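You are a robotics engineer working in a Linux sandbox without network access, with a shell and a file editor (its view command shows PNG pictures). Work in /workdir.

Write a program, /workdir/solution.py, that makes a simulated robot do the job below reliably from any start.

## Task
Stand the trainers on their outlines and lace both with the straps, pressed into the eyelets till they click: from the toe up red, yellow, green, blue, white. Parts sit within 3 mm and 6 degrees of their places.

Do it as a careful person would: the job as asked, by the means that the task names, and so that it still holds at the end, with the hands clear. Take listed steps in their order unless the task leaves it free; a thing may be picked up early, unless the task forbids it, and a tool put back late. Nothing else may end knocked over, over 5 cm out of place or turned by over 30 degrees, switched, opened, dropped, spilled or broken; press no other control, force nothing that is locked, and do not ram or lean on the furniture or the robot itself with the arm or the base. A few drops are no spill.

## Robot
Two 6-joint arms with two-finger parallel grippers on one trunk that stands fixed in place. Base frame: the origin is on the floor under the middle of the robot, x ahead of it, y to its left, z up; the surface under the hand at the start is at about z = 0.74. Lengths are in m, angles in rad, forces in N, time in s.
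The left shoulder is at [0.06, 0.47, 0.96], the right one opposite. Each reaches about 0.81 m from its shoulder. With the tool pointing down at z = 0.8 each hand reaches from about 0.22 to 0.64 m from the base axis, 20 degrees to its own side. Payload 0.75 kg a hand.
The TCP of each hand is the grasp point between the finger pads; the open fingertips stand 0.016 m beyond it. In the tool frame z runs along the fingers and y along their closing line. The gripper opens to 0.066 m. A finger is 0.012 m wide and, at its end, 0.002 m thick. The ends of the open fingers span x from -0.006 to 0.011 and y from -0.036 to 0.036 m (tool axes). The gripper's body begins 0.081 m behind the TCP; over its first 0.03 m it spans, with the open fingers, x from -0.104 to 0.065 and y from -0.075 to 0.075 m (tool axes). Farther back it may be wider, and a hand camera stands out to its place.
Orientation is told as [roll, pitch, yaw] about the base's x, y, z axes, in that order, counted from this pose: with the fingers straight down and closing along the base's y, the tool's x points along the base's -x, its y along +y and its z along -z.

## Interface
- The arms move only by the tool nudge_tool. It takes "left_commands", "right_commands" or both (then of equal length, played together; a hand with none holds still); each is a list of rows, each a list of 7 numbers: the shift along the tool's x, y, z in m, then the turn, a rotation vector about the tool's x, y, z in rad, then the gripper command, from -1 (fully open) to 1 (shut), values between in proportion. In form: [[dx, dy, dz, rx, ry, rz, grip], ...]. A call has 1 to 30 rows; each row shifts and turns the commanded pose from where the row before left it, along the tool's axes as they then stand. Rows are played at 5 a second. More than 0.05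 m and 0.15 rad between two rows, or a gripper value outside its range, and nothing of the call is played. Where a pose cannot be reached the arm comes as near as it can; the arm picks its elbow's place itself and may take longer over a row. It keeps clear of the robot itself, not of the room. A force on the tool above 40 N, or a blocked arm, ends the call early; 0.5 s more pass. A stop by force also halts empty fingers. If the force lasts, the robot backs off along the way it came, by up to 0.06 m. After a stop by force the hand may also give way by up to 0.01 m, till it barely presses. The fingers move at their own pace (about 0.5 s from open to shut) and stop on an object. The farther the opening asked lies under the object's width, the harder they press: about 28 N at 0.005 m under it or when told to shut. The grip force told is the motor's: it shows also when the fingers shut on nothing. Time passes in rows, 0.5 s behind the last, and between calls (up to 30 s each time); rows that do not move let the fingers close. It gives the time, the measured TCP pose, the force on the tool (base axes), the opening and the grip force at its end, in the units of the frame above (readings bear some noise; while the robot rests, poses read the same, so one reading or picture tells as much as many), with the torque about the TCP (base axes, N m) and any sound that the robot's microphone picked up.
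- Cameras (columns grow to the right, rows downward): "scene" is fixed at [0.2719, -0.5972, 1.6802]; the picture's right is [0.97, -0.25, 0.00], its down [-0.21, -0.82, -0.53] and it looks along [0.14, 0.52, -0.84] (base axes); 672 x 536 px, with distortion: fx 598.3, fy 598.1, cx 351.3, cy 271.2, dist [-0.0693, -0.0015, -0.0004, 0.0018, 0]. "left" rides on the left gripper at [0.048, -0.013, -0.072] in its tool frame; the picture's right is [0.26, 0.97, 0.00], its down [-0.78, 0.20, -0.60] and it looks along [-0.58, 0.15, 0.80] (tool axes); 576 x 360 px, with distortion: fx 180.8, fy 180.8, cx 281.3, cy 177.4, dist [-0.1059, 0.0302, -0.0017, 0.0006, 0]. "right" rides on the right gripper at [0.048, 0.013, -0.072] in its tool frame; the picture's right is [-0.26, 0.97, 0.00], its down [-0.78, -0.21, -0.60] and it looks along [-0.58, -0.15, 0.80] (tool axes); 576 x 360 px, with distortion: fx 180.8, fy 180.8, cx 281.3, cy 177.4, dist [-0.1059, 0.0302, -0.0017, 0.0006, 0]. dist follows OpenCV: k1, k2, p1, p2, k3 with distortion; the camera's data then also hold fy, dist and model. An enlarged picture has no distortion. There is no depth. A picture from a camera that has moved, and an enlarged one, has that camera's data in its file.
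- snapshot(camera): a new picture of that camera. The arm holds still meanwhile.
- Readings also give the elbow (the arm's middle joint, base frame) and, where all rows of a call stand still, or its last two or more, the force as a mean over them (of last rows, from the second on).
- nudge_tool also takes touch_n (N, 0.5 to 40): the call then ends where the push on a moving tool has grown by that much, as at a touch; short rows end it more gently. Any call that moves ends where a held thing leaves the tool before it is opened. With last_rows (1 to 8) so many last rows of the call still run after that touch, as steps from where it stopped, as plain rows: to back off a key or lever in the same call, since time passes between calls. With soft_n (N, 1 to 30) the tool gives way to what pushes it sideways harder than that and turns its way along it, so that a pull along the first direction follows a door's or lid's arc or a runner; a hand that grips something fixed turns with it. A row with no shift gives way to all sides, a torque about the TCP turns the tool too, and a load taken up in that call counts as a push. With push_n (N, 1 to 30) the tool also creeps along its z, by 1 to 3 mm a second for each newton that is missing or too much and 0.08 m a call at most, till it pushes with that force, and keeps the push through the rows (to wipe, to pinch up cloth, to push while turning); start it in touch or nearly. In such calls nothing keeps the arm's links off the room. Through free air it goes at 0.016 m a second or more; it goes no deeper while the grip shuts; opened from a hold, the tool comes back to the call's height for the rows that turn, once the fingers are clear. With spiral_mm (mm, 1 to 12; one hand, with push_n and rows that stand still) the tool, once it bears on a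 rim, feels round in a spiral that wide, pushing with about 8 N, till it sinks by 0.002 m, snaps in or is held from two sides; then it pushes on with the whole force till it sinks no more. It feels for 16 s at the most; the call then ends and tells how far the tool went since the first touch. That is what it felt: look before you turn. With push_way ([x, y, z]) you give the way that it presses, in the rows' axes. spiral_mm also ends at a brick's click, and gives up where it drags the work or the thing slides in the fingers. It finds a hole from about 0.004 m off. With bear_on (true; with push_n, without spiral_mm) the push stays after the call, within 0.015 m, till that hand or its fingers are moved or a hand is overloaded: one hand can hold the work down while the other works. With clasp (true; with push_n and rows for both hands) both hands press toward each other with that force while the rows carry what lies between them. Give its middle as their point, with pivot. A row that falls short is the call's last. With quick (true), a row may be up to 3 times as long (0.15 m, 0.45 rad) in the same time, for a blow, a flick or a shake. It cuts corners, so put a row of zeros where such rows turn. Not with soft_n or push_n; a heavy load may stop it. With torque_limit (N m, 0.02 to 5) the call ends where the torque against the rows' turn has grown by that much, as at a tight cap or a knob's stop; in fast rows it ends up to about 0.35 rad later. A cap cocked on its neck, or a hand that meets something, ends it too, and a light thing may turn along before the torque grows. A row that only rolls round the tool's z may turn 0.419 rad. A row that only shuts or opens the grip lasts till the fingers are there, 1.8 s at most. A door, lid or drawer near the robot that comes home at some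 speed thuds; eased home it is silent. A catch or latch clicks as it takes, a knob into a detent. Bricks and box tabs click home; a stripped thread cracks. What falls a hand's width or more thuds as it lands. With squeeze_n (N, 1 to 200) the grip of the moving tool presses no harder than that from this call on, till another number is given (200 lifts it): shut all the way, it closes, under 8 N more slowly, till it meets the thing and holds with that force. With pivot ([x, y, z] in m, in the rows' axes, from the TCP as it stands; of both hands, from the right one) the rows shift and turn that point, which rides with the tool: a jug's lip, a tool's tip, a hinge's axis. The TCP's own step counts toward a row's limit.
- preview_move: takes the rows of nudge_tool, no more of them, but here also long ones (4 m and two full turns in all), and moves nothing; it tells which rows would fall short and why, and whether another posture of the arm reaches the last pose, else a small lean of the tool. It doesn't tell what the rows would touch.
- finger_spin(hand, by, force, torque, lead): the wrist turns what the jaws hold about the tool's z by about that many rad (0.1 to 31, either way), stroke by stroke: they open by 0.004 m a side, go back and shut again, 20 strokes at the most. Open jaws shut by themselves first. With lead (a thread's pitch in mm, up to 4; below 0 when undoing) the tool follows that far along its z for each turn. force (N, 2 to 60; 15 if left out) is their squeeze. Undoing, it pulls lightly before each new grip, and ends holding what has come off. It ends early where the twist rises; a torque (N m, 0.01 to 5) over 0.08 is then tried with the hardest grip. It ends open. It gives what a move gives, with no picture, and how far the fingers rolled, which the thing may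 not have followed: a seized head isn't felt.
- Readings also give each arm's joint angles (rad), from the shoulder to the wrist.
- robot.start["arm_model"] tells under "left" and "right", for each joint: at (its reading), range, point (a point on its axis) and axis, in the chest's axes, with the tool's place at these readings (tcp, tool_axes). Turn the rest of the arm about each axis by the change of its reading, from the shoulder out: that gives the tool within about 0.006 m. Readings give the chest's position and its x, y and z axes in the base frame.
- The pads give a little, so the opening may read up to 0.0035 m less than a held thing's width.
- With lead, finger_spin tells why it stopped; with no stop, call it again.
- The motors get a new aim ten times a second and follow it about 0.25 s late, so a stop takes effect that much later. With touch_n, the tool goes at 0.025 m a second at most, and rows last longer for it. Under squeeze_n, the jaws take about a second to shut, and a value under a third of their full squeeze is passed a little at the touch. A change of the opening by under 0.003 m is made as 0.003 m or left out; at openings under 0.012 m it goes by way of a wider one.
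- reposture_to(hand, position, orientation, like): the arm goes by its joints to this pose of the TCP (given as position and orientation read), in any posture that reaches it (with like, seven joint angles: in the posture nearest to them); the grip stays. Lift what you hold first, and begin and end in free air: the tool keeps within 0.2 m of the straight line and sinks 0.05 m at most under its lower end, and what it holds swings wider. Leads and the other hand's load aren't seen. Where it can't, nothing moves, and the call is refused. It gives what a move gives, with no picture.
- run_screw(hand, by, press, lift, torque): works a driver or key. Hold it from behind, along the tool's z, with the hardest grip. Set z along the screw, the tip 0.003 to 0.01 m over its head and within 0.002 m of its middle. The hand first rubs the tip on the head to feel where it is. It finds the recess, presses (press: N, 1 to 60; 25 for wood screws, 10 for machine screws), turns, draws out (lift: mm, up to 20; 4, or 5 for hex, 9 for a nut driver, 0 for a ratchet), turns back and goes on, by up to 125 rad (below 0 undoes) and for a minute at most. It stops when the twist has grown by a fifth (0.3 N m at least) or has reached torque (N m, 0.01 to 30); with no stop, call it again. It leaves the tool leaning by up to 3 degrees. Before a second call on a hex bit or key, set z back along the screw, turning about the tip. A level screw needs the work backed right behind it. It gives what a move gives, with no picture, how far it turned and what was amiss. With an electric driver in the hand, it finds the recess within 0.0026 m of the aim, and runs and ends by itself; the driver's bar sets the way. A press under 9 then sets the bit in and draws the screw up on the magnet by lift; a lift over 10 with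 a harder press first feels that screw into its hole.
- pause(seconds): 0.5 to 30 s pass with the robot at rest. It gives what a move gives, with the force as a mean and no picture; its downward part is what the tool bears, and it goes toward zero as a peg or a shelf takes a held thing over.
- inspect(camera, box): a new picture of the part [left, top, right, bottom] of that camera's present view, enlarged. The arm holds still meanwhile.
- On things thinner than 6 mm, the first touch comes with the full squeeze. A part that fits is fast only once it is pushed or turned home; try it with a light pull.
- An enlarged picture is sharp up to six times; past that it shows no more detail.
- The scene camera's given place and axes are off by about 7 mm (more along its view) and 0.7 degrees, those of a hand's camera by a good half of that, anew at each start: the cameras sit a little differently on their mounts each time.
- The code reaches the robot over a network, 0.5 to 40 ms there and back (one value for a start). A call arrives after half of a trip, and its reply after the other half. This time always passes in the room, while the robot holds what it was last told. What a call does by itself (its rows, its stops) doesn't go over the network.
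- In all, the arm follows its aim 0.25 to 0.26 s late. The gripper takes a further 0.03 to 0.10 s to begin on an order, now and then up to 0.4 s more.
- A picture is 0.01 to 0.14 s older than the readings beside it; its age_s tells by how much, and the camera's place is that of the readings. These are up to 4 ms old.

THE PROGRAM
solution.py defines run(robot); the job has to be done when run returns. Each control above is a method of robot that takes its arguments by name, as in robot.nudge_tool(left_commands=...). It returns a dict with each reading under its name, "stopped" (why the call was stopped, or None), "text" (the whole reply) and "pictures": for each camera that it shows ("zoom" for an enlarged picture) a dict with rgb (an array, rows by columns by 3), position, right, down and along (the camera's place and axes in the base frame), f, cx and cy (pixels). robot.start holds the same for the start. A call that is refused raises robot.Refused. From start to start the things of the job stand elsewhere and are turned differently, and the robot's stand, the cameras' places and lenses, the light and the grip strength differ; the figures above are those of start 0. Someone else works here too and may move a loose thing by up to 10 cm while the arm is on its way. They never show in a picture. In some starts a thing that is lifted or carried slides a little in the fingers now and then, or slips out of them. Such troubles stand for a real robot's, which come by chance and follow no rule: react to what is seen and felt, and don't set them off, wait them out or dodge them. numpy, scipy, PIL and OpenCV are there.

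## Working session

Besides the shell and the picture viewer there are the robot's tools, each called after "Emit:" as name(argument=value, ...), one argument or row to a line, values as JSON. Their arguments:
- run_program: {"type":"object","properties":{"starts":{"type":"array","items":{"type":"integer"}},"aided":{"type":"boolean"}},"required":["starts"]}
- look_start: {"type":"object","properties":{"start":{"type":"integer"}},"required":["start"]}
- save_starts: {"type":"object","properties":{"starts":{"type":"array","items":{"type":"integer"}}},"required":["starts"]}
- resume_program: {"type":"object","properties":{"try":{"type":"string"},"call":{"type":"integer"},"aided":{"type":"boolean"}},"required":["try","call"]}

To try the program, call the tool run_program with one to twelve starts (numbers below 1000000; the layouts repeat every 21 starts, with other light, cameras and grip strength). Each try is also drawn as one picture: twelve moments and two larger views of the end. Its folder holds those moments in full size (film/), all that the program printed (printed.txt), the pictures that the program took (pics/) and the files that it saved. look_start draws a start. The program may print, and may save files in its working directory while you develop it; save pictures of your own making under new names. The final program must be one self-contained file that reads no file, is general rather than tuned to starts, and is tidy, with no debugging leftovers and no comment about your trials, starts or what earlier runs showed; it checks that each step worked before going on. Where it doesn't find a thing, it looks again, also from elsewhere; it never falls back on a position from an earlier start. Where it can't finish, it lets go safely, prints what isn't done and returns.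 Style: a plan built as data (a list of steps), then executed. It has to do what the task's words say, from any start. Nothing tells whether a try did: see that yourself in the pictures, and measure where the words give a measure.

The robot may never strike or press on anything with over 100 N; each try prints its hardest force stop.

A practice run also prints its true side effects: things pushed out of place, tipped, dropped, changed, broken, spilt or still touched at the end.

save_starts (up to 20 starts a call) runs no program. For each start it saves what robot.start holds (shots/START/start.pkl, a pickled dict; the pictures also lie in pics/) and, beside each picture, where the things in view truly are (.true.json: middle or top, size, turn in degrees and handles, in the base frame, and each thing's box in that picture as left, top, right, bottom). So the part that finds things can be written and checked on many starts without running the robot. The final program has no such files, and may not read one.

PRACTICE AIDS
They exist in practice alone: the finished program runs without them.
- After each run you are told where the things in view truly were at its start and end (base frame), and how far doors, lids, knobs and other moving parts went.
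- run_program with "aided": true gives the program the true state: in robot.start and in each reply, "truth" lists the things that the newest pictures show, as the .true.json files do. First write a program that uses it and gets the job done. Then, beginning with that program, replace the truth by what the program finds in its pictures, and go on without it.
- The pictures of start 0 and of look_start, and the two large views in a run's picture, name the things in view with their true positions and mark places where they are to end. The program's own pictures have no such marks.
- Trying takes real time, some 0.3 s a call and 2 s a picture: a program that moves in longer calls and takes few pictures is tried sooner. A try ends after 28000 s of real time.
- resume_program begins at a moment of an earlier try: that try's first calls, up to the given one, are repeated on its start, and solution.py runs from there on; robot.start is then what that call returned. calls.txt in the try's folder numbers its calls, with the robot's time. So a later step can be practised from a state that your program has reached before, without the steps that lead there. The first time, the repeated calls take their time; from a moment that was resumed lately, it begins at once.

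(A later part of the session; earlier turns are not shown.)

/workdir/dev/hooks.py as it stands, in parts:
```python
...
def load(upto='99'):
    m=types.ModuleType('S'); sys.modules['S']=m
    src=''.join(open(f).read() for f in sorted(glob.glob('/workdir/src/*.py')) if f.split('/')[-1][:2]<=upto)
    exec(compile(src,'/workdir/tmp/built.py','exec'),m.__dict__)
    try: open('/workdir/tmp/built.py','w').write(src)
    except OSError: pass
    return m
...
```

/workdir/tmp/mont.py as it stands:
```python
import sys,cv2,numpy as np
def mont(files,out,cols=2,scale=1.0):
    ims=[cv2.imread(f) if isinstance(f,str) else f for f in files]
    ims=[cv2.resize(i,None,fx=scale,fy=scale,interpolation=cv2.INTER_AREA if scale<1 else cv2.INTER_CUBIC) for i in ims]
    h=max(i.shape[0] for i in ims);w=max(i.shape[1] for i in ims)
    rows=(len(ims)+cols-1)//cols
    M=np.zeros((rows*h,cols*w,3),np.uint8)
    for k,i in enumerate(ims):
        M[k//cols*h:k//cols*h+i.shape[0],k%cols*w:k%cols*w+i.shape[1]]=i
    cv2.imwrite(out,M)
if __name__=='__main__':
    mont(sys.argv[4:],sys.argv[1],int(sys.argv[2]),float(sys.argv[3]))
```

Emit:
run_program(
  starts=[4,12,13,8,17,18],
)

```text
start 4: the program ran to its end; ended at 110 s after 123 calls; force stops 0; side effects: none; picture: runs/015_start4/film.png
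truly, at the start (base frame, m): washed left trainer middle [0.56, -0.246, 0.801], turned 90.0 degrees; washed right trainer middle [0.573, 0.187, 0.801], turned 93.0 degrees; red lace strap middle [0.427, -0.386, 0.757], turned -22.0 degrees; yellow lace strap middle [0.282, -0.165, 0.744], turned 78.0 degrees; green lace strap middle [0.282, -0.275, 0.744], turned 24.0 degrees; blue lace strap middle [0.723, -0.373, 0.744], turned 47.0 degrees; white lace strap middle [0.41, -0.334, 0.744], turned 51.0 degrees; red lace strap middle [0.339, 0.174, 0.744], turned 175.0 degrees; yellow lace strap middle [0.363, 0.299, 0.744], turned 125.0 degrees; green lace strap middle [0.605, 0.303, 0.757], turned -90.0 degrees; blue lace strap middle [0.728, 0.288, 0.744], turned -9.0 degrees; white lace strap middle [0.621, 0.401, 0.744], turned -100.0 degrees; tongue of the washed left trainer middle [0.562, -0.248, 0.828], turned to -0.0 degrees (shut 0.0, open 50.0); tongue of the washed right trainer middle [0.575, 0.189, 0.828], turned to -0.0 degrees (shut 0.0, open 50.0); pleated air filter middle [0.435, -0.53, 0.75], turned -90.0 degrees; cartridge cap middle [0.6, -0.457, 0.753], turned -90.0 degrees
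truly, at the end (base frame, m): washed left trainer middle [0.561, -0.096, 0.813], turned 90.0 degrees; washed right trainer middle [0.573, 0.187, 0.801], turned 93.0 degrees; red lace strap middle [0.427, -0.386, 0.757], turned -22.0 degrees; yellow lace strap middle [0.282, -0.165, 0.744], turned 78.0 degrees; green lace strap middle [0.282, -0.275, 0.744], turned 24.0 degrees; blue lace strap middle [0.723, -0.373, 0.744], turned 47.0 degrees; white lace strap middle [0.41, -0.334, 0.744], turned 51.0 degrees; red lace strap middle [0.339, 0.174, 0.744], turned 175.0 degrees; yellow lace strap middle [0.363, 0.299, 0.744], turned 125.0 degrees; green lace strap middle [0.605, 0.303, 0.757], turned -90.0 degrees; blue lace strap middle [0.728, 0.288, 0.744], turned -9.0 degrees; white lace strap middle [0.621, 0.401, 0.744], turned -100.0 degrees
truly, parts that move: tongue of the washed left trainer turns from 0 (shut) to 50 (open) degrees: -0 at the start, -0 to -0 on the way, -0 at the end; tongue of the washed right trainer turns from 0 (shut) to 50 (open) degrees: -0 at the start, -0 to -0 on the way, -0 at the end
 carry_to True z44 [-1.6 -1.4 -3.9] [-0.3  0.3  0.1] grip [-1.9 -0.2 -1.1] [ 0.3 -0.4  0.3]
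56s carry_to True z38 [-1.5 -2.3 -4.6] [-0.6  0.5  0.1] grip [-1.9 -0.2 -1.1] [ 0.3 -0.5  0.3]
57s carry_to True z33 [ 0.7 -0.6 -0.2] [-0.2  0.1 -0.1] grip [-1.9 -0.2 -1.1] [ 0.3 -0.6  0.3]
60s carry_to True z-8 [2.3 0.2 5.3] [ 0.4 -0.4 -0.2] grip [-1.9 -0.2 -1.2] [ 0.6 -0.8  0.3]
64s find [ 1.6 -0.5 -1.4] [-0.4 -0.3 -0.4]
103s find [   2.2 -134.1   -1.6] [ 0.  -1.2 -0.2]
103s learn_offsets [-0.   1.1 -0.8 -2.2 -2.6  2.1] [0.5632 0.0261 0.7464] -1.1 n=4
103s take FAILED the left arm cannot reach there

start 12: the program ran to its end; ended at 98 s after 105 calls; force stops 0; side effects: none; picture: runs/015_start12/film.png
truly, at the start (base frame, m): washed left trainer middle [0.445, -0.228, 0.801], turned 89.0 degrees; washed right trainer middle [0.596, 0.17, 0.801], turned 88.0 degrees; red lace strap middle [0.667, -0.349, 0.744], turned -110.0 degrees; yellow lace strap middle [0.328, -0.353, 0.744], turned 84.0 degrees; green lace strap middle [0.322, -0.022, 0.744], turned 117.0 degrees; blue lace strap middle [0.573, -0.32, 0.757], turned -23.0 degrees; white lace strap middle [0.681, -0.203, 0.744], turned -100.0 degrees; red lace strap middle [0.565, 0.303, 0.757], turned -90.0 degrees; yellow lace strap middle [0.697, 0.283, 0.744], turned 114.0 degrees; green lace strap middle [0.316, 0.133, 0.744], turned 74.0 degrees; blue lace strap middle [0.485, 0.303, 0.757], turned -90.0 degrees; white lace strap middle [0.602, 0.416, 0.744], turned 37.0 degrees; tongue of the washed left trainer middle [0.447, -0.23, 0.828], turned to -0.0 degrees (shut 0.0, open 50.0); tongue of the washed right trainer middle [0.597, 0.171, 0.828], turned to -0.0 degrees (shut 0.0, open 50.0); pleated air filter middle [0.435, -0.53, 0.75], turned -90.0 degrees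; filter grille middle [0.518, -0.53, 0.747], turned -90.0 degrees
truly, at the end (base frame, m): washed left trainer middle [0.562, -0.097, 0.813], turned 91.0 degrees; washed right trainer middle [0.596, 0.17, 0.801], turned 88.0 degrees; red lace strap middle [0.667, -0.349, 0.744], turned -110.0 degrees; yellow lace strap middle [0.328, -0.353, 0.744], turned 84.0 degrees; green lace strap middle [0.322, -0.022, 0.744], turned 117.0 degrees; blue lace strap middle [0.573, -0.32, 0.757], turned -23.0 degrees; white lace strap middle [0.681, -0.203, 0.744], turned -100.0 degrees; red lace strap middle [0.565, 0.303, 0.757], turned -90.0 degrees; yellow lace strap middle [0.697, 0.283, 0.744], turned 114.0 degrees; green lace strap middle [0.316, 0.133, 0.744], turned 74.0 degrees; blue lace strap middle [0.485, 0.303, 0.757], turned -90.0 degrees; white lace strap middle [0.602, 0.416, 0.744], turned 37.0 degrees
truly, parts that move: tongue of the washed left trainer turns from 0 (shut) to 50 (open) degrees: -0 at the start, -0 to -0 on the way, -0 at the end; tongue of the washed right trainer turns from 0 (shut) to 50 (open) degrees: -0 at the start, -0 to -0 on the way, -0 at the end
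-0.3]
41s carry_to True z52 [-2.1 -1.5 -6.8] [-0.4  0.7  0.3] grip [-0.3 -0.2 -1.2] [ 0.4  0.2 -0.2]
42s carry_to True z44 [ 0.5 -1.3 -0.7] [-0.3 -0.  -0.2] grip [-0.3 -0.2 -1.2] [ 0.4  0.2 -0.2]
44s carry_to True z38 [-0.   0.4 -0.5] [ 0.2 -0.1  0.1] grip [-0.3 -0.2 -1.3] [ 0.5  0.2 -0.2]
47s carry_to True z-8 [0.3 1.5 5.7] [0.6 0.1 0.8] grip [-0.4 -0.2 -1.3] [ 1.1 -0.5 -0.1]
52s find [ 0.8  0.7 -1.9] [0.  0.  0.4]
91s find [   2.6 -138.4   -2.7] [-0.1 -1.   0.4]
91s learn_offsets [-0.   0.3  0.1 -4.6  0.3 -2.2] [0.5455 0.0233 0.7458] -0.9 n=4
91s take FAILED the left arm cannot reach there

start 13: the program ran to its end; ended at 359 s after 421 calls; force stops 0; side effects: none; picture: runs/015_start13/film.png
truly, at the start (base frame, m): washed left trainer middle [0.49, -0.237, 0.801], turned 92.0 degrees; washed right trainer middle [0.577, 0.185, 0.801], turned 91.0 degrees; red lace strap middle [0.71, -0.379, 0.744], turned 106.0 degrees; yellow lace strap middle [0.694, -0.251, 0.744], turned 13.0 degrees; green lace strap middle [0.445, -0.363, 0.757], turned -90.0 degrees; blue lace strap middle [0.268, -0.323, 0.744], turned 149.0 degrees; white lace strap middle [0.363, -0.42, 0.744], turned -26.0 degrees; red lace strap middle [0.683, 0.286, 0.744], turned 17.0 degrees; yellow lace strap middle [0.34, 0.289, 0.744], turned -122.0 degrees; green lace strap middle [0.613, 0.414, 0.744], turned 143.0 degrees; blue lace strap middle [0.343, 0.122, 0.744], turned -135.0 degrees; white lace strap middle [0.5, 0.349, 0.755], turned -30.0 degrees; tongue of the washed left trainer middle [0.492, -0.239, 0.828], turned to -0.0 degrees (shut 0.0, open 50.0); tongue of the washed right trainer middle [0.579, 0.186, 0.828], turned to -0.0 degrees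 (shut 0.0, open 50.0); pleated air filter middle [0.435, -0.53, 0.75], turned -90.0 degrees; cartridge cap middle [0.6, -0.457, 0.753], turned -90.0 degrees
truly, at the end (base frame, m): washed left trainer middle [0.559, -0.098, 0.813], turned 89.0 degrees; washed right trainer middle [0.577, 0.185, 0.801], turned 91.0 degrees; red lace strap middle [0.71, -0.379, 0.744], turned 106.0 degrees; yellow lace strap middle [0.694, -0.251, 0.744], turned 13.0 degrees; green lace strap middle [0.445, -0.363, 0.757], turned -90.0 degrees; blue lace strap middle [0.268, -0.323, 0.744], turned 149.0 degrees; white lace strap middle [0.363, -0.42, 0.744], turned -26.0 degrees; red lace strap middle [0.683, 0.286, 0.744], turned 17.0 degrees; yellow lace strap middle [0.34, 0.289, 0.744], turned -122.0 degrees; green lace strap middle [0.613, 0.414, 0.744], turned 143.0 degrees; blue lace strap middle [0.343, 0.122, 0.744], turned -135.0 degrees; white lace strap middle [0.5, 0.349, 0.755], turned -30.0 degrees
truly, parts that move: tongue of the washed left trainer turns from 0 (shut) to 50 (open) degrees: -0 at the start, -0 to -0 on the way, -0 at the end; tongue of the washed right trainer turns from 0 (shut) to 50 (open) degrees: -0 at the start, -0 to -0 on the way, -0 at the end
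ry_to True z52 [-1.3 -0.2  4.3] [0.2 1.2 0.6] grip [-1.2 -0.2 -1.2] [ 1.8  2.5 -1. ]
300s carry_to True z44 [-1.1 -0.6 -2. ] [-0.3  0.1 -0. ] grip [-1.2 -0.1 -1.1] [ 1.7  2.4 -1. ]
303s carry_to True z-8 [ 5.7 -1.7  9.3] [ 0.2 -2.7 -0.4] grip [-1.1 -0.  -0.9] [ 2.1  5.2 -1.7]
306s carry_to True z52 [-2.9 -0.4 -0.2] [-0.5  2.5  0.9] grip [-1.4 -0.2 -1.3] [ 2.   2.6 -0.6]
312s find [-2.  -4.3 -1.3] [-0.3  0.2 -1.2]
351s find [   0.2 -137.    -3.4] [ 0.1 -0.9 -1.1]
351s learn_offsets [-0.   0.7 -0.5  0.2 -1.2  0. ] [0.5646 0.0367 0.7491] -0.1 n=4
351s take FAILED the left arm cannot reach there

start 8: the program ran to its end; ended at 99 s after 127 calls; force stops 0; side effects: none; picture: runs/015_start8/film.png
truly, at the start (base frame, m): washed left trainer middle [0.575, -0.244, 0.801], turned 93.0 degrees; washed right trainer middle [0.56, 0.186, 0.801], turned 90.0 degrees; yellow lace strap middle [0.605, -0.363, 0.757], turned -90.0 degrees; green lace strap middle [0.445, -0.363, 0.757], turned -90.0 degrees; blue lace strap middle [0.295, -0.263, 0.744], turned 7.0 degrees; white lace strap middle [0.332, -0.173, 0.744], turned 120.0 degrees; red lace strap middle [0.302, 0.11, 0.744], turned -96.0 degrees; yellow lace strap middle [0.351, 0.099, 0.744], turned -88.0 degrees; green lace strap middle [0.68, 0.296, 0.744], turned -154.0 degrees; blue lace strap middle [0.469, 0.275, 0.757], turned -172.0 degrees; white lace strap middle [0.325, 0.299, 0.744], turned 130.0 degrees; tongue of the washed right trainer middle [0.562, 0.187, 0.828], turned to -0.0 degrees (shut 0.0, open 50.0); tongue of the washed left trainer middle [0.577, -0.246, 0.828], turned to -0.0 degrees (shut 0.0, open 50.0); blue foam bottle middle [0.53, 0.415, 0.793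], turned -90.0 degrees
truly, at the end (base frame, m): washed left trainer middle [0.575, -0.244, 0.801], turned 93.0 degrees; washed right trainer middle [0.56, 0.186, 0.801], turned 90.0 degrees; green lace strap middle [0.445, -0.363, 0.757], turned -90.0 degrees; blue lace strap middle [0.295, -0.263, 0.744], turned 7.0 degrees; white lace strap middle [0.332, -0.173, 0.744], turned 120.0 degrees; red lace strap middle [0.302, 0.11, 0.744], turned -96.0 degrees; yellow lace strap middle [0.351, 0.099, 0.744], turned -88.0 degrees; green lace strap middle [0.68, 0.296, 0.744], turned -154.0 degrees; blue lace strap middle [0.469, 0.275, 0.757], turned -172.0 degrees; white lace strap middle [0.325, 0.299, 0.744], turned 130.0 degrees
truly, parts that move: tongue of the washed right trainer turns from 0 (shut) to 50 (open) degrees: -0 at the start, -0 to -0 on the way, -0 at the end; tongue of the washed left trainer turns from 0 (shut) to 50 (open) degrees: -0 at the start, -0 to -0 on the way, -0 at the end
2s find_fingers left True [ 47.   -9.5 -90.9]
2s find_fingers right True [ 46.8  16.9 -93.3]
7s spot_board [ 0.573 -0.035] 0.0
49s find FAILED the left trainer was not found
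93s find FAILED the right trainer was not found

start 17: the program ran to its end; ended at 116 s after 123 calls; force stops 0; side effects: none; picture: runs/015_start17/film.png
truly, at the start (base frame, m): washed left trainer middle [0.58, -0.241, 0.801], turned 89.0 degrees; washed right trainer middle [0.556, 0.181, 0.801], turned 91.0 degrees; red lace strap middle [0.337, -0.104, 0.744], turned 40.0 degrees; yellow lace strap middle [0.649, -0.339, 0.744], turned 59.0 degrees; green lace strap middle [0.443, -0.339, 0.757], turned 18.0 degrees; blue lace strap middle [0.565, -0.363, 0.757], turned -90.0 degrees; white lace strap middle [0.294, -0.277, 0.744], turned 144.0 degrees; red lace strap middle [0.321, 0.269, 0.744], turned -137.0 degrees; yellow lace strap middle [0.582, 0.427, 0.744], turned 94.0 degrees; green lace strap middle [0.605, 0.303, 0.757], turned -90.0 degrees; blue lace strap middle [0.324, 0.128, 0.744], turned 52.0 degrees; white lace strap middle [0.717, 0.291, 0.744], turned -19.0 degrees; tongue of the washed right trainer middle [0.557, 0.182, 0.828], turned to -0.0 degrees (shut 0.0, open 50.0); tongue of the washed left trainer middle [0.581, -0.243, 0.828], turned to -0.0 degrees (shut 0.0, open 50.0); pleated air filter middle [0.435, -0.53, 0.75], turned -90.0 degrees
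truly, at the end (base frame, m): washed left trainer middle [0.58, -0.241, 0.801], turned 89.0 degrees; washed right trainer middle [0.561, 0.036, 0.813], turned 90.0 degrees; red lace strap middle [0.337, -0.104, 0.744], turned 40.0 degrees; yellow lace strap middle [0.649, -0.339, 0.744], turned 59.0 degrees; green lace strap middle [0.443, -0.339, 0.757], turned 18.0 degrees; blue lace strap middle [0.565, -0.363, 0.757], turned -90.0 degrees; white lace strap middle [0.294, -0.277, 0.744], turned 144.0 degrees; red lace strap middle [0.321, 0.269, 0.744], turned -137.0 degrees; yellow lace strap middle [0.582, 0.427, 0.744], turned 94.0 degrees; green lace strap middle [0.605, 0.303, 0.757], turned -90.0 degrees; blue lace strap middle [0.324, 0.128, 0.744], turned 52.0 degrees; white lace strap middle [0.717, 0.291, 0.744], turned -19.0 degrees
truly, parts that move: tongue of the washed right trainer turns from 0 (shut) to 50 (open) degrees: -0 at the start, -0 to -0 on the way, -0 at the end; tongue of the washed left trainer turns from 0 (shut) to 50 (open) degrees: -0 at the start, -0 to -0 on the way, -0 at the end
0.7535] 0.1 n=4
94s take True w0.0172 33.3N [ 1.2  0.7 -0.3] [-0.8  0.1  0.2]
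96s carry_to True z6 [ -6.6   0.6 -11. ] [-0.7  1.  -0.6] grip [ 0.8  0.6 -0.2] [-2.1  0.4  0.4]
98s carry_to True z52 [-2.9  1.6 -1.4] [-0.2  0.6  0.2] grip [ 0.8  0.6 -0.2] [-2.1  0.3  0.3]
101s carry_to True z52 [-3.9 -2.4 -5.4] [-1.1  1.1 -0.8] grip [ 0.7  0.7 -0.5] [-3.8 -0.5  0.3]
102s carry_to True z44 [-0.8 -0.1 -0. ] [-0.1  0.3  0. ] grip [ 0.7  0.7 -0.5] [-3.8 -0.5  0.3]
105s carry_to True z-8 [0.9 0.  5. ] [-0.  -0.4  0.1] grip [ 0.7  0.7 -0.5] [-4.2 -0.4  0.3]
110s find [ 1.2 -1.9 -2.1] [-0.5 -0.4 -0.5]

start 18: the program ran to its end; ended at 222 s after 241 calls; force stops 0; side effects: none; picture: runs/015_start18/film.png
truly, at the start (base frame, m): washed left trainer middle [0.568, -0.237, 0.801], turned 92.0 degrees; washed right trainer middle [0.594, 0.177, 0.801], turned 96.0 degrees; red lace strap middle [0.279, -0.251, 0.744], turned -65.0 degrees; yellow lace strap middle [0.696, -0.338, 0.744], turned 18.0 degrees; green lace strap middle [0.377, -0.248, 0.744], turned -79.0 degrees; blue lace strap middle [0.445, -0.361, 0.758], turned -108.0 degrees; white lace strap middle [0.295, -0.332, 0.744], turned 142.0 degrees; red lace strap middle [0.731, 0.298, 0.744], turned -63.0 degrees; yellow lace strap middle [0.47, 0.304, 0.758], turned 76.0 degrees; green lace strap middle [0.615, 0.422, 0.744], turned -57.0 degrees; blue lace strap middle [0.301, 0.287, 0.744], turned -145.0 degrees; white lace strap middle [0.274, 0.208, 0.744], turned -27.0 degrees; tongue of the washed left trainer middle [0.57, -0.239, 0.828], turned to -0.0 degrees (shut 0.0, open 50.0); tongue of the washed right trainer middle [0.596, 0.178, 0.828], turned to -0.0 degrees (shut 0.0, open 50.0); blue foam bottle middle [0.53, 0.415, 0.793], turned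 -90.0 degrees; pleated air filter middle [0.435, -0.53, 0.75], turned -90.0 degrees
truly, at the end (base frame, m): washed left trainer middle [0.562, -0.095, 0.813], turned 90.0 degrees; washed right trainer middle [0.561, 0.037, 0.813], turned 90.0 degrees; red lace strap middle [0.279, -0.251, 0.744], turned -65.0 degrees; yellow lace strap middle [0.696, -0.338, 0.744], turned 18.0 degrees; green lace strap middle [0.377, -0.248, 0.744], turned -79.0 degrees; blue lace strap middle [0.445, -0.361, 0.758], turned -108.0 degrees; white lace strap middle [0.295, -0.332, 0.744], turned 142.0 degrees; red lace strap middle [0.731, 0.298, 0.744], turned -63.0 degrees; yellow lace strap middle [0.47, 0.304, 0.758], turned 76.0 degrees; green lace strap middle [0.615, 0.422, 0.744], turned -57.0 degrees; blue lace strap middle [0.301, 0.287, 0.744], turned -145.0 degrees; white lace strap middle [0.274, 0.208, 0.744], turned -27.0 degrees
truly, parts that move: tongue of the washed left trainer turns from 0 (shut) to 50 (open) degrees: -0 at the start, -0 to -0 on the way, -0 at the end; tongue of the washed right trainer turns from 0 (shut) to 50 (open) degrees: -0 at the start, -0 to -0 on the way, -0 at the end
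37] -0.5 n=4
200s take True w0.0173 32.6N [ 0.5  0.2 -0. ] [-0.1 -0.1 -0.1]
201s carry_to True z6 [ -6.5   0.1 -13. ] [-0.9  1.4 -0.8] grip [-0.1  0.5 -0.5] [-1.9 -0.1  0.1]
204s carry_to True z52 [-2.3  0.3  0.3] [-0.4  0.6 -0.4] grip [-0.1  0.6 -0.5] [-2.2 -0.2  0. ]
206s carry_to True z52 [-3.8 -3.5 -4.7] [-1.6  1.2 -1.3] grip [-0.2  0.7 -0.9] [-4.3 -1.2 -0.1]
207s carry_to True z44 [ 0.3  0.7 -1.4] [ 0.4 -0.1  0.2] grip [-0.2  0.7 -0.9] [-4.3 -1.3 -0.2]
210s carry_to True z-8 [2.  0.2 5.9] [-0.5 -0.2 -0.1] grip [-0.2  0.8 -1. ] [-5.  -1.4 -0.1]
215s find [ 0.3 -0.4 -1.4] [-0.7  0.3 -0.7]
```

```bash
cd /workdir/runs; for s in 4 12 8 17; do echo == $s; grep -v '^$' 015_start$s/printed.txt | grep -v carry_to | cut -c1-150; done; echo == 18; grep -v '^$' 015_start18/printed.txt | cut -c1-130 | head -50
```

```text
== 4
3s find_fingers left True [ 43.2  -8.9 -88.8]
3s find_fingers right True [ 46.9   6.9 -88.3]
7s spot_board [ 0.567 -0.041] 0.0
39s find [   2.4 -150.1  -11.8] [-0.1 -0.3 -0.1]
39s learn_offsets [-0.   0.  -0.4  2.6 -0.9  2.1] [ 0.5588 -0.0877  0.7533] 0.2 n=4
47s take True w0.0172 24.2N [-1.3  0.1 -0.2] [ 0.2 -0.3  0.2]
64s find [ 1.6 -0.5 -1.4] [-0.4 -0.3 -0.4]
103s find [   2.2 -134.1   -1.6] [ 0.  -1.2 -0.2]
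103s learn_offsets [-0.   1.1 -0.8 -2.2 -2.6  2.1] [0.5632 0.0261 0.7464] -1.1 n=4
103s take FAILED the left arm cannot reach there
== 12
3s find_fingers left True [ 48.3 -14.7 -90.9]
3s find_fingers right False [ 46.1  11.1 -89.1]
5s find_fingers right True [ 47.7  11.4 -87.3]
9s spot_board [ 0.561 -0.05 ] 0.0
27s find [-114.  -131.9  -13.2] [ 0.   0.2 -1.4]
27s learn_offsets [ 0.  -0.1  0.1 -2.   0.2  0.8] [ 0.563  -0.1058  0.7539] -1.3 n=4
35s take True w0.0174 23.8N [ 0.3 -0.4 -1.3] [-0.1 -0.3  0.1]
52s find [ 0.8  0.7 -1.9] [0.  0.  0.4]
91s find [   2.6 -138.4   -2.7] [-0.1 -1.   0.4]
91s learn_offsets [-0.   0.3  0.1 -4.6  0.3 -2.2] [0.5455 0.0233 0.7458] -0.9 n=4
91s take FAILED the left arm cannot reach there
== 8
2s find_fingers left True [ 47.   -9.5 -90.9]
2s find_fingers right True [ 46.8  16.9 -93.3]
7s spot_board [ 0.573 -0.035] 0.0
49s find FAILED the left trainer was not found
93s find FAILED the right trainer was not found
== 17
3s find_fingers left True [ 44.8 -17.2 -92.1]
3s find_fingers right True [ 44.5  14.3 -92.4]
7s spot_board [ 0.57  -0.029] 0.0
48s find FAILED the left trainer was not found
86s find [ -3.9 142.5 -13.6] [-0.1 -0.3  0.5]
86s learn_offsets [ 0.  -0.1  0.2  0.5  2.3 -3.6] [0.5523 0.0392 0.7535] 0.1 n=4
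94s take True w0.0172 33.3N [ 1.2  0.7 -0.3] [-0.8  0.1  0.2]
110s find [ 1.2 -1.9 -2.1] [-0.5 -0.4 -0.5]
== 18
3s find_fingers left True [ 42.7 -11.9 -80.7]
3s find_fingers right True [ 43.3  13.5 -86.1]
7s spot_board [ 0.564 -0.017] 2.5
42s find [   6.7 -141.3  -13.4] [0.2 0.  2. ]
42s learn_offsets [ 0.   0.4 -0.9  1.1 -0.1 -0. ] [ 0.5617 -0.091   0.7538] 0.5 n=4
50s take True w0.0169 32.6N [ 1.2 -0.5 -1.5] [ 1.4 -0.4  0.4]
52s carry_to True z6 [ -5.6  -2.1 -14.7] [-0.1  0.6 -0. ] grip [ 1.1 -0.4 -1.4] [ 1.7  0.5 -0. ]
54s carry_to True z52 [-2.2 -0.9 -1.6] [-0.1  0.4 -0.1] grip [ 1.  -0.4 -1.4] [1.7 0.4 0. ]
57s carry_to True z52 [-1.8 -0.9 -3. ] [-0.4  0.5  0.2] grip [ 1.  -0.4 -1.4] [1.8 0.4 0. ]
58s carry_to True z44 [ 0.6 -0.8 -0.2] [-0.  -0.1 -0.4] grip [ 1.  -0.4 -1.4] [1.7 0.4 0.1]
59s carry_to True z38 [-0.5 -0.6 -0.7] [-0.1  0.1 -0.2] grip [ 1.  -0.4 -1.4] [1.8 0.3 0.1]
62s carry_to True z-8 [ 4.5 -1.4  8.5] [-0.1 -2.6 -0.6] grip [ 1.1 -0.3 -1.2] [ 2.1  2.8 -0.8]
65s carry_to True z52 [-1.4 -0.9 -1.8] [-0.5  0.  -0.1] grip [ 1.1 -0.3 -1. ] [ 2.1  2.7 -0.8]
66s carry_to True z44 [-0.3  0.5  0.1] [ 0.2 -0.1 -0.2] grip [ 1.1 -0.3 -1.1] [ 2.1  2.7 -0.8]
69s carry_to True z-8 [ 4.4 -1.7  9.1] [ 0.4 -2.6 -0.6] grip [ 1.3 -0.3 -0.8] [ 2.6  5.4 -1.7]
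72s carry_to True z52 [-0.5 -0.1 -1.7] [0.  0.1 0.2] grip [ 1.3 -0.4 -0.8] [ 2.8  5.5 -1.7]
73s carry_to True z44 [ 0.6 -0.8 -2.4] [-0.3  0.   0.1] grip [ 1.3 -0.4 -0.8] [ 2.7  5.4 -1.7]
76s carry_to True z-8 [ 5.8 -0.5 10.9] [ 2.2 -3.1 -0.3] grip [ 1.4 -0.6 -0.3] [ 5.3  8.3 -2.5]
78s carry_to True z52 [-3.7  0.8  2.2] [0.2 1.7 1. ] grip [ 1.2 -0.7 -0.3] [ 5.9  6.6 -1.8]
85s find [-0.1 -3.  -1. ] [-0.2 -0.2 -0.3]
92s take True w0.0169 33.0N [-0.4 -0.4 -1.3] [ 0.3 -0.2  0.2]
94s carry_to True z17 [ -4.5  -3.4 -16.2] [-0.2  0.5 -0.1] grip [-0.9 -0.3 -1.3] [ 1.   0.7 -0.5]
96s carry_to True z52 [ 0.7 -2.  -0.3] [ 0.2 -0.3 -0.2] grip [-0.8 -0.3 -1.3] [ 1.2  0.9 -0.6]
97s carry_to True z52 [-0.8 -0.7 -3.1] [-0.4  0.2 -0. ] grip [-0.9 -0.3 -1.2] [ 1.2  0.9 -0.6]
98s carry_to True z44 [-0.8 -0.1  0.4] [-0.   0.1 -0.1] grip [-0.8 -0.3 -1.3] [ 1.3  0.9 -0.6]
102s carry_to True z-8 [ 0.1 -2.7  4.7] [-0.3  0.  -0.1] grip [-0.9 -0.3 -1.3] [ 1.2  0.6 -0.5]
104s carry_to True z52 [ 0.  -1.2 -0.8] [ 0.1 -0.   0.1] grip [-0.9 -0.3 -1.3] [ 1.6  0.7 -0.6]
106s carry_to True z44 [-0.6 -2.1 -0.6] [-0.1  0.  -0. ] grip [-0.9 -0.3 -1.3] [ 1.6  0.6 -0.6]
107s carry_to True z38 [-1.  -1.2 -3.7] [-0.4  0.4  0. ] grip [-0.9 -0.3 -1.3] [ 1.6  0.6 -0.6]
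108s carry_to True z33 [1.5 0.9 2.2] [ 0.2 -0.2  0. ] grip [-0.9 -0.3 -1.3] [ 1.7  0.6 -0.5]
109s carry_to True z28 [1.1 0.4 1.6] [ 0.1 -0.2  0.2] grip [-0.9 -0.3 -1.3] [ 1.7  0.6 -0.5]
112s carry_to True z-8 [ 5.1 -1.3  9.1] [ 0.3 -2.9 -0.5] grip [-0.7 -0.2 -1. ] [ 1.9  3.  -1.4]
114s carry_to True z52 [-1.4 -0.8  0.3] [0.1 0.5 0.3] grip [-0.8 -0.3 -1.1] [ 2.4  2.3 -1.1]
116s carry_to True z44 [-0.5 -0.5 -1. ] [-0.1  0.2  0.1] grip [-0.8 -0.3 -1.1] [ 2.4  2.2 -1.1]
119s carry_to True z-8 [ 5.5 -1.2  9.6] [ 0.4 -3.2 -0.5] grip [-0.7 -0.3 -0.8] [ 3.   5.2 -2.1]
121s carry_to True z52 [ 0.2 -0.6 -1.1] [-0.  0. -0.] grip [-0.7 -0.3 -0.8] [ 3.2  5.1 -2.1]
128s find [ 1.4 -4.7 -1.5] [-0.1 -0.1  1. ]
135s take True w0.0169 33.2N [-2.  -0.  -0.8] [ 0.1 -0.2 -0.5]
137s carry_to True z17 [ -3.1  -1.  -12. ] [0.2 0.8 0.7] grip [-2.3 -0.3 -1. ] [ 1.1 -0.4 -0.4]
139s carry_to True z52 [-0.7 -0.6  0. ] [0.  0.4 0.1] grip [-2.3 -0.3 -0.9] [ 1.3 -0.5 -0.4]
140s carry_to True z52 [ 0.9 -0.2 -0.6] [ 0. -0.  0.] grip [-2.3 -0.3 -1. ] [ 1.5 -0.6 -0.4]
141s carry_to True z44 [-0.5 -0.4 -1. ] [-0.1  0.2  0. ] grip [-2.3 -0.3 -1. ] [ 1.5 -0.7 -0.3]
144s carry_to True z-8 [ 3.3 -1.5  8.3] [ 0.2 -2.1 -0.6] grip [-2.2 -0.2 -0.7] [ 2.   1.3 -1.2]
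147s carry_to True z52 [-3.1  1.5  2.6] [0.5 1.8 1.1] grip [-2.4 -0.5 -1. ] [ 2.9 -0.6 -0.2]
148s carry_to True z44 [-0.8 -0.   1.2] [-0.2  0.2 -0. ] grip [-2.4 -0.5 -1. ] [ 2.9 -0.7 -0.1]
151s carry_to True z-8 [ 1.6 -1.9  5.2] [ 0.1 -0.  -0.3] grip [-2.4 -0.4 -1. ] [ 3.  -0.9 -0.1]
157s find [ 0.6 -2.1 -2.3] [-0.6  0.  -0.7]
191s find [ 34.1 140.1 -13.1] [-0.3  0.1  6.1]
191s learn_offsets [-0.   0.2 -0.4 -1.4  3.6 -2.1] [0.545  0.0314 0.7537] -0.5 n=4
200s take True w0.0173 32.6N [ 0.5  0.2 -0. ] [-0.1 -0.1 -0.1]
```

```bash
cd /workdir/runs; ls 015_start8 | head -70 | tr '\n' ' '; echo; ls 015_start17 | head -50| tr '\n' ' '
```

```text
calls.txt film film.png moves.pkl o001_scene.jpg o002_014s_outline.jpg o003_017s_outline.jpg o004_021s_outline.jpg o005_023s_outline.jpg o006_025s_eye61_170.jpg o007_025s_eye50_141.jpg o008_025s_eye74_206.jpg o009_025s_eye50_139.jpg o010_scene.jpg o011_038s_eye57_161.jpg o012_038s_eye50_141.jpg o013_038s_eye75_210.jpg o014_038s_eye49_138.jpg o015_040s_eye67_187.jpg o016_040s_eye54_151.jpg o017_040s_eye76_214.jpg o018_040s_eye54_152.jpg o019_042s_eye52_147.jpg o020_042s_eye19_54.jpg o021_047s_eye80_187.jpg o022_047s_eye60_143.jpg o023_058s_outline.jpg o024_061s_outline.jpg o025_064s_outline.jpg o026_066s_outline.jpg o027_069s_eye60_169.jpg o028_069s_eye51_144.jpg o029_069s_eye78_217.jpg o030_069s_eye51_143.jpg o031_scene.jpg o032_082s_eye62_174.jpg o033_082s_eye53_149.jpg o034_082s_eye75_211.jpg o035_082s_eye51_142.jpg o036_084s_eye55_155.jpg o037_084s_eye51_143.jpg o038_084s_eye77_215.jpg o039_084s_eye51_144.jpg o040_086s_eye78_219.jpg o041_086s_eye50_141.jpg o042_088s_eye85_212.jpg o043_088s_eye56_142.jpg o044_091s_eye76_191.jpg o045_091s_eye57_143.jpg o046_scene.jpg pics printed.txt rec.pkl scene001.pkl scene010.pkl scene031.pkl scene046.pkl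 solution.py 
calls.txt film film.png moves.pkl o001_scene.jpg o002_013s_outline.jpg o003_017s_outline.jpg o004_020s_outline.jpg o005_022s_outline.jpg o006_025s_eye55_153.jpg o007_025s_eye46_128.jpg o008_025s_eye70_197.jpg o009_025s_eye45_126.jpg o010_scene.jpg o011_037s_eye55_153.jpg o012_037s_eye46_128.jpg o013_037s_eye70_196.jpg o014_037s_eye48_135.jpg o015_039s_eye65_183.jpg o016_039s_eye53_149.jpg o017_039s_eye73_204.jpg o018_039s_eye52_147.jpg o019_041s_eye54_75.jpg o020_041s_eye38_71.jpg o021_046s_eye87_171.jpg o022_046s_eye66_129.jpg o023_056s_outline.jpg o024_059s_outline.jpg o025_062s_outline.jpg o026_065s_outline.jpg o027_068s_eye58_154.jpg o028_068s_eye51_138.jpg o029_068s_eye75_196.jpg o030_068s_eye50_135.jpg o031_scene.jpg o032_080s_eye55_155.jpg o033_080s_eye51_143.jpg o034_080s_eye70_196.jpg o035_080s_eye45_127.jpg o036_081s_eye55_154.jpg o037_081s_eye50_141.jpg o038_081s_eye70_194.jpg o039_081s_eye45_127.jpg o040_084s_eye74_208.jpg o041_084s_eye52_145.jpg o042_086s_eye99_250.jpg o043_086s_eye99_253.jpg o044_090s_eye97_272.jpg o045_091s_eye99_270.jpg o046_094s_eye83_227.jpg 
```

```bash
cd /workdir/runs; python ../tmp/mont.py /workdir/tmp/m.png 2 1 015_start8/o007*.jpg 015_start8/o008*.jpg 015_start17/o009*.jpg 015_start17/o043*.jpg 015_start8/o002*.jpg 015_start8/o005*.jpg
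```

```text
(no output)
```

View /workdir/tmp/m.png

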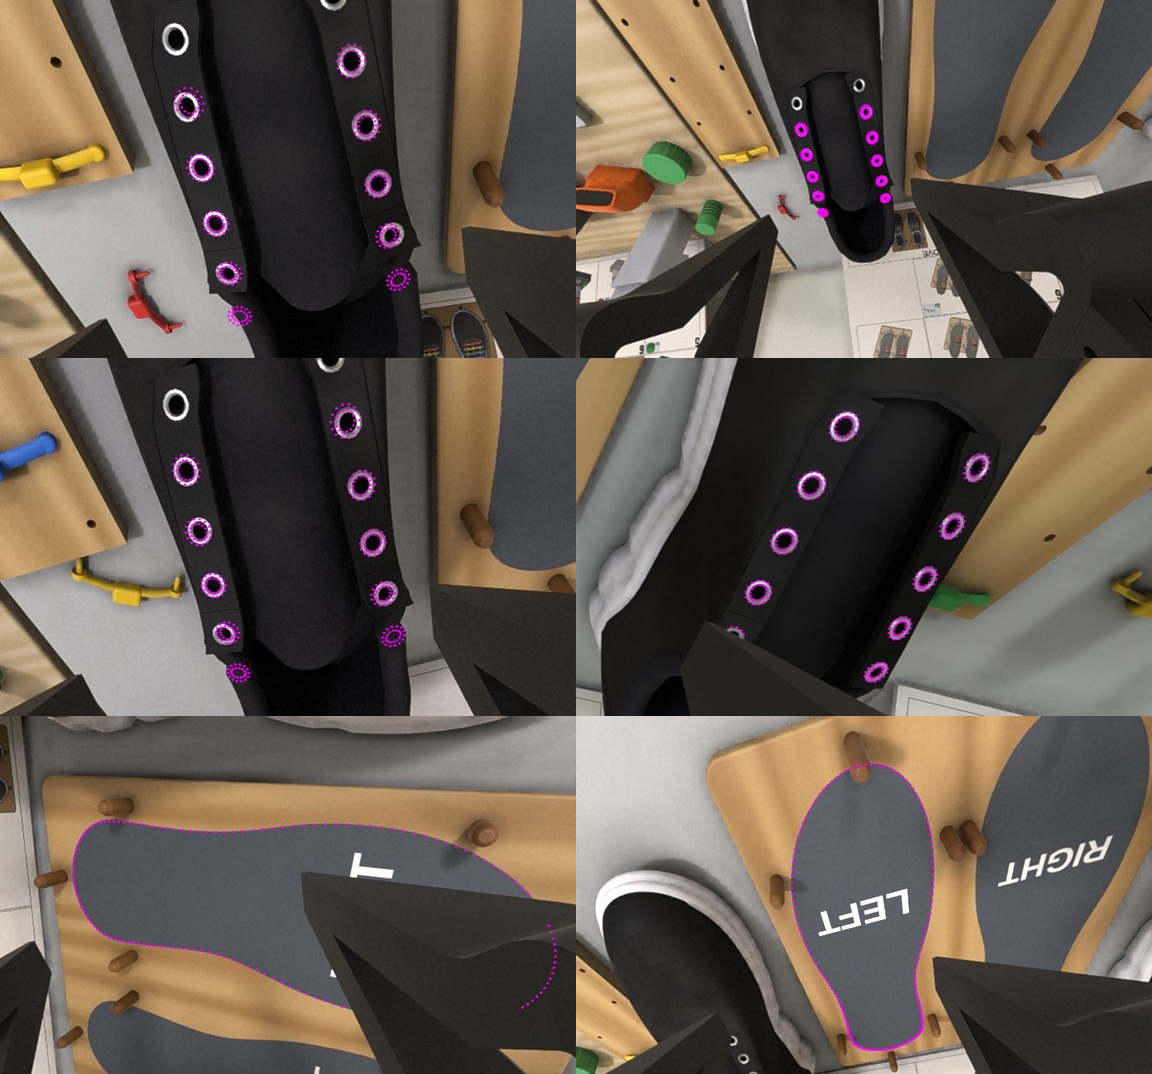

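```bash
cd /workdir/runs; ls 015_start18/film; python -c "
import json;d=json.load(open('/workdir/shots/0/pics/000_scene.true.json')) if 0 else None
import glob;print(glob.glob('/workdir/shots/0/*')+glob.glob('/workdir/shots/0/pics/*'))"
```

```text
00_0s.png
01_19s.png
02_30s.png
03_49s.png
04_69s.png
05_88s.png
06_102s.png
07_121s.png
08_144s.png
09_172s.png
10_195s.png
11_222s.png
['/workdir/shots/0/start.pkl', '/workdir/shots/0/pics', '/workdir/shots/0/pics/000_scene.png', '/workdir/shots/0/pics/000_left.json', '/workdir/shots/0/pics/000_left.png', '/workdir/shots/0/pics/000_scene.json', '/workdir/shots/0/pics/000_scene.true.json', '/workdir/shots/0/pics/000_right.true.json', '/workdir/shots/0/pics/000_right.png', '/workdir/shots/0/pics/000_left.true.json', '/workdir/shots/0/pics/000_right.json']
```

View /workdir/runs/015_start18/film.png

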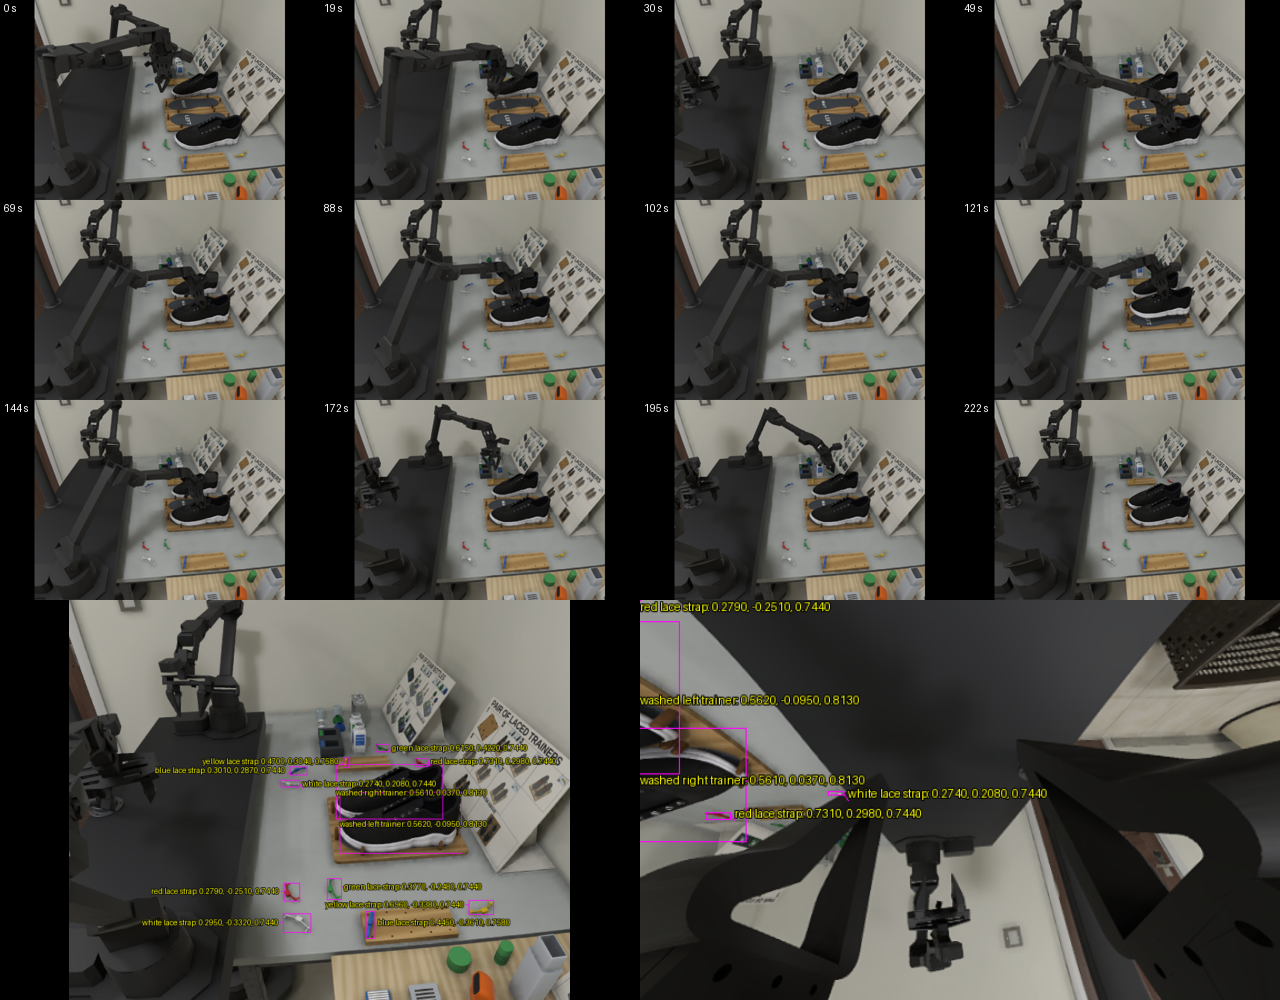

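```bash
cd /workdir/runs; ls 015_start18/*.pkl 015_start4/*.pkl; python -c "
import json;d=json.load(open('/workdir/shots/18/pics/000_scene.true.json'));print(json.dumps(d)[:1500])"; python -c "
import cv2;print(cv2.imread('015_start18/o001_scene.jpg').shape)"
```

```text
015_start18/moves.pkl
015_start18/rec.pkl
015_start18/scene001.pkl
015_start18/scene010.pkl
015_start18/scene080.pkl
015_start18/scene100.pkl
015_start4/moves.pkl
015_start4/rec.pkl
015_start4/scene001.pkl
015_start4/scene010.pkl
015_start4/scene040.pkl
015_start4/scene053.pkl
{"time_s": 0.0, "things": [{"name": "washed left trainer", "centre": [0.568, -0.237, 0.801], "size": [0.112, 0.305, 0.122], "yaw": 92.0, "tilt": 0, "foot_top_z": [0.74, 0.862], "box": [375, 308, 559, 403]}, {"name": "washed right trainer", "centre": [0.594, 0.177, 0.801], "size": [0.112, 0.305, 0.122], "yaw": 96.0, "tilt": 0, "foot_top_z": [0.74, 0.862], "box": [368, 191, 493, 261]}, {"name": "red lace strap", "centre": [0.279, -0.251, 0.744], "size": [0.056, 0.009, 0.024], "yaw": -65.0, "tilt": 90, "foot_top_z": [0.74, 0.749], "box": [288, 379, 309, 403]}, {"name": "yellow lace strap", "centre": [0.696, -0.338, 0.744], "size": [0.061, 0.009, 0.024], "yaw": 18.0, "tilt": 90, "foot_top_z": [0.74, 0.749], "box": [536, 402, 569, 421]}, {"name": "green lace strap", "centre": [0.377, -0.248, 0.744], "size": [0.063, 0.009, 0.024], "yaw": -79.0, "tilt": 90, "foot_top_z": [0.74, 0.749], "box": [346, 373, 365, 401]}, {"name": "blue lace strap", "centre": [0.445, -0.361, 0.758], "size": [0.064, 0.009, 0.024], "yaw": -108.0, "tilt": 0, "foot_top_z": [0.746, 0.769], "box": [398, 417, 410, 453]}, {"name": "white lace strap", "centre": [0.295, -0.332, 0.744], "size": [0.067, 0.009, 0.024], "yaw": 142.0, "tilt": 90, "foot_top_z": [0.74, 0.749],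 "box": [287, 420, 324, 445]}, {"name": "red lace strap", "centre": [0.731, 0.298, 0.744], "size": [0.056, 0.009, 0.024], "yaw": -63.0, "tilt": 90, "foot_top_z": [0.74, 0.749]}, {"name": "yellow lace strap", "centre": [0.47, 0.304, 0.758], "size": [0.
(1202, 1537, 3)
```

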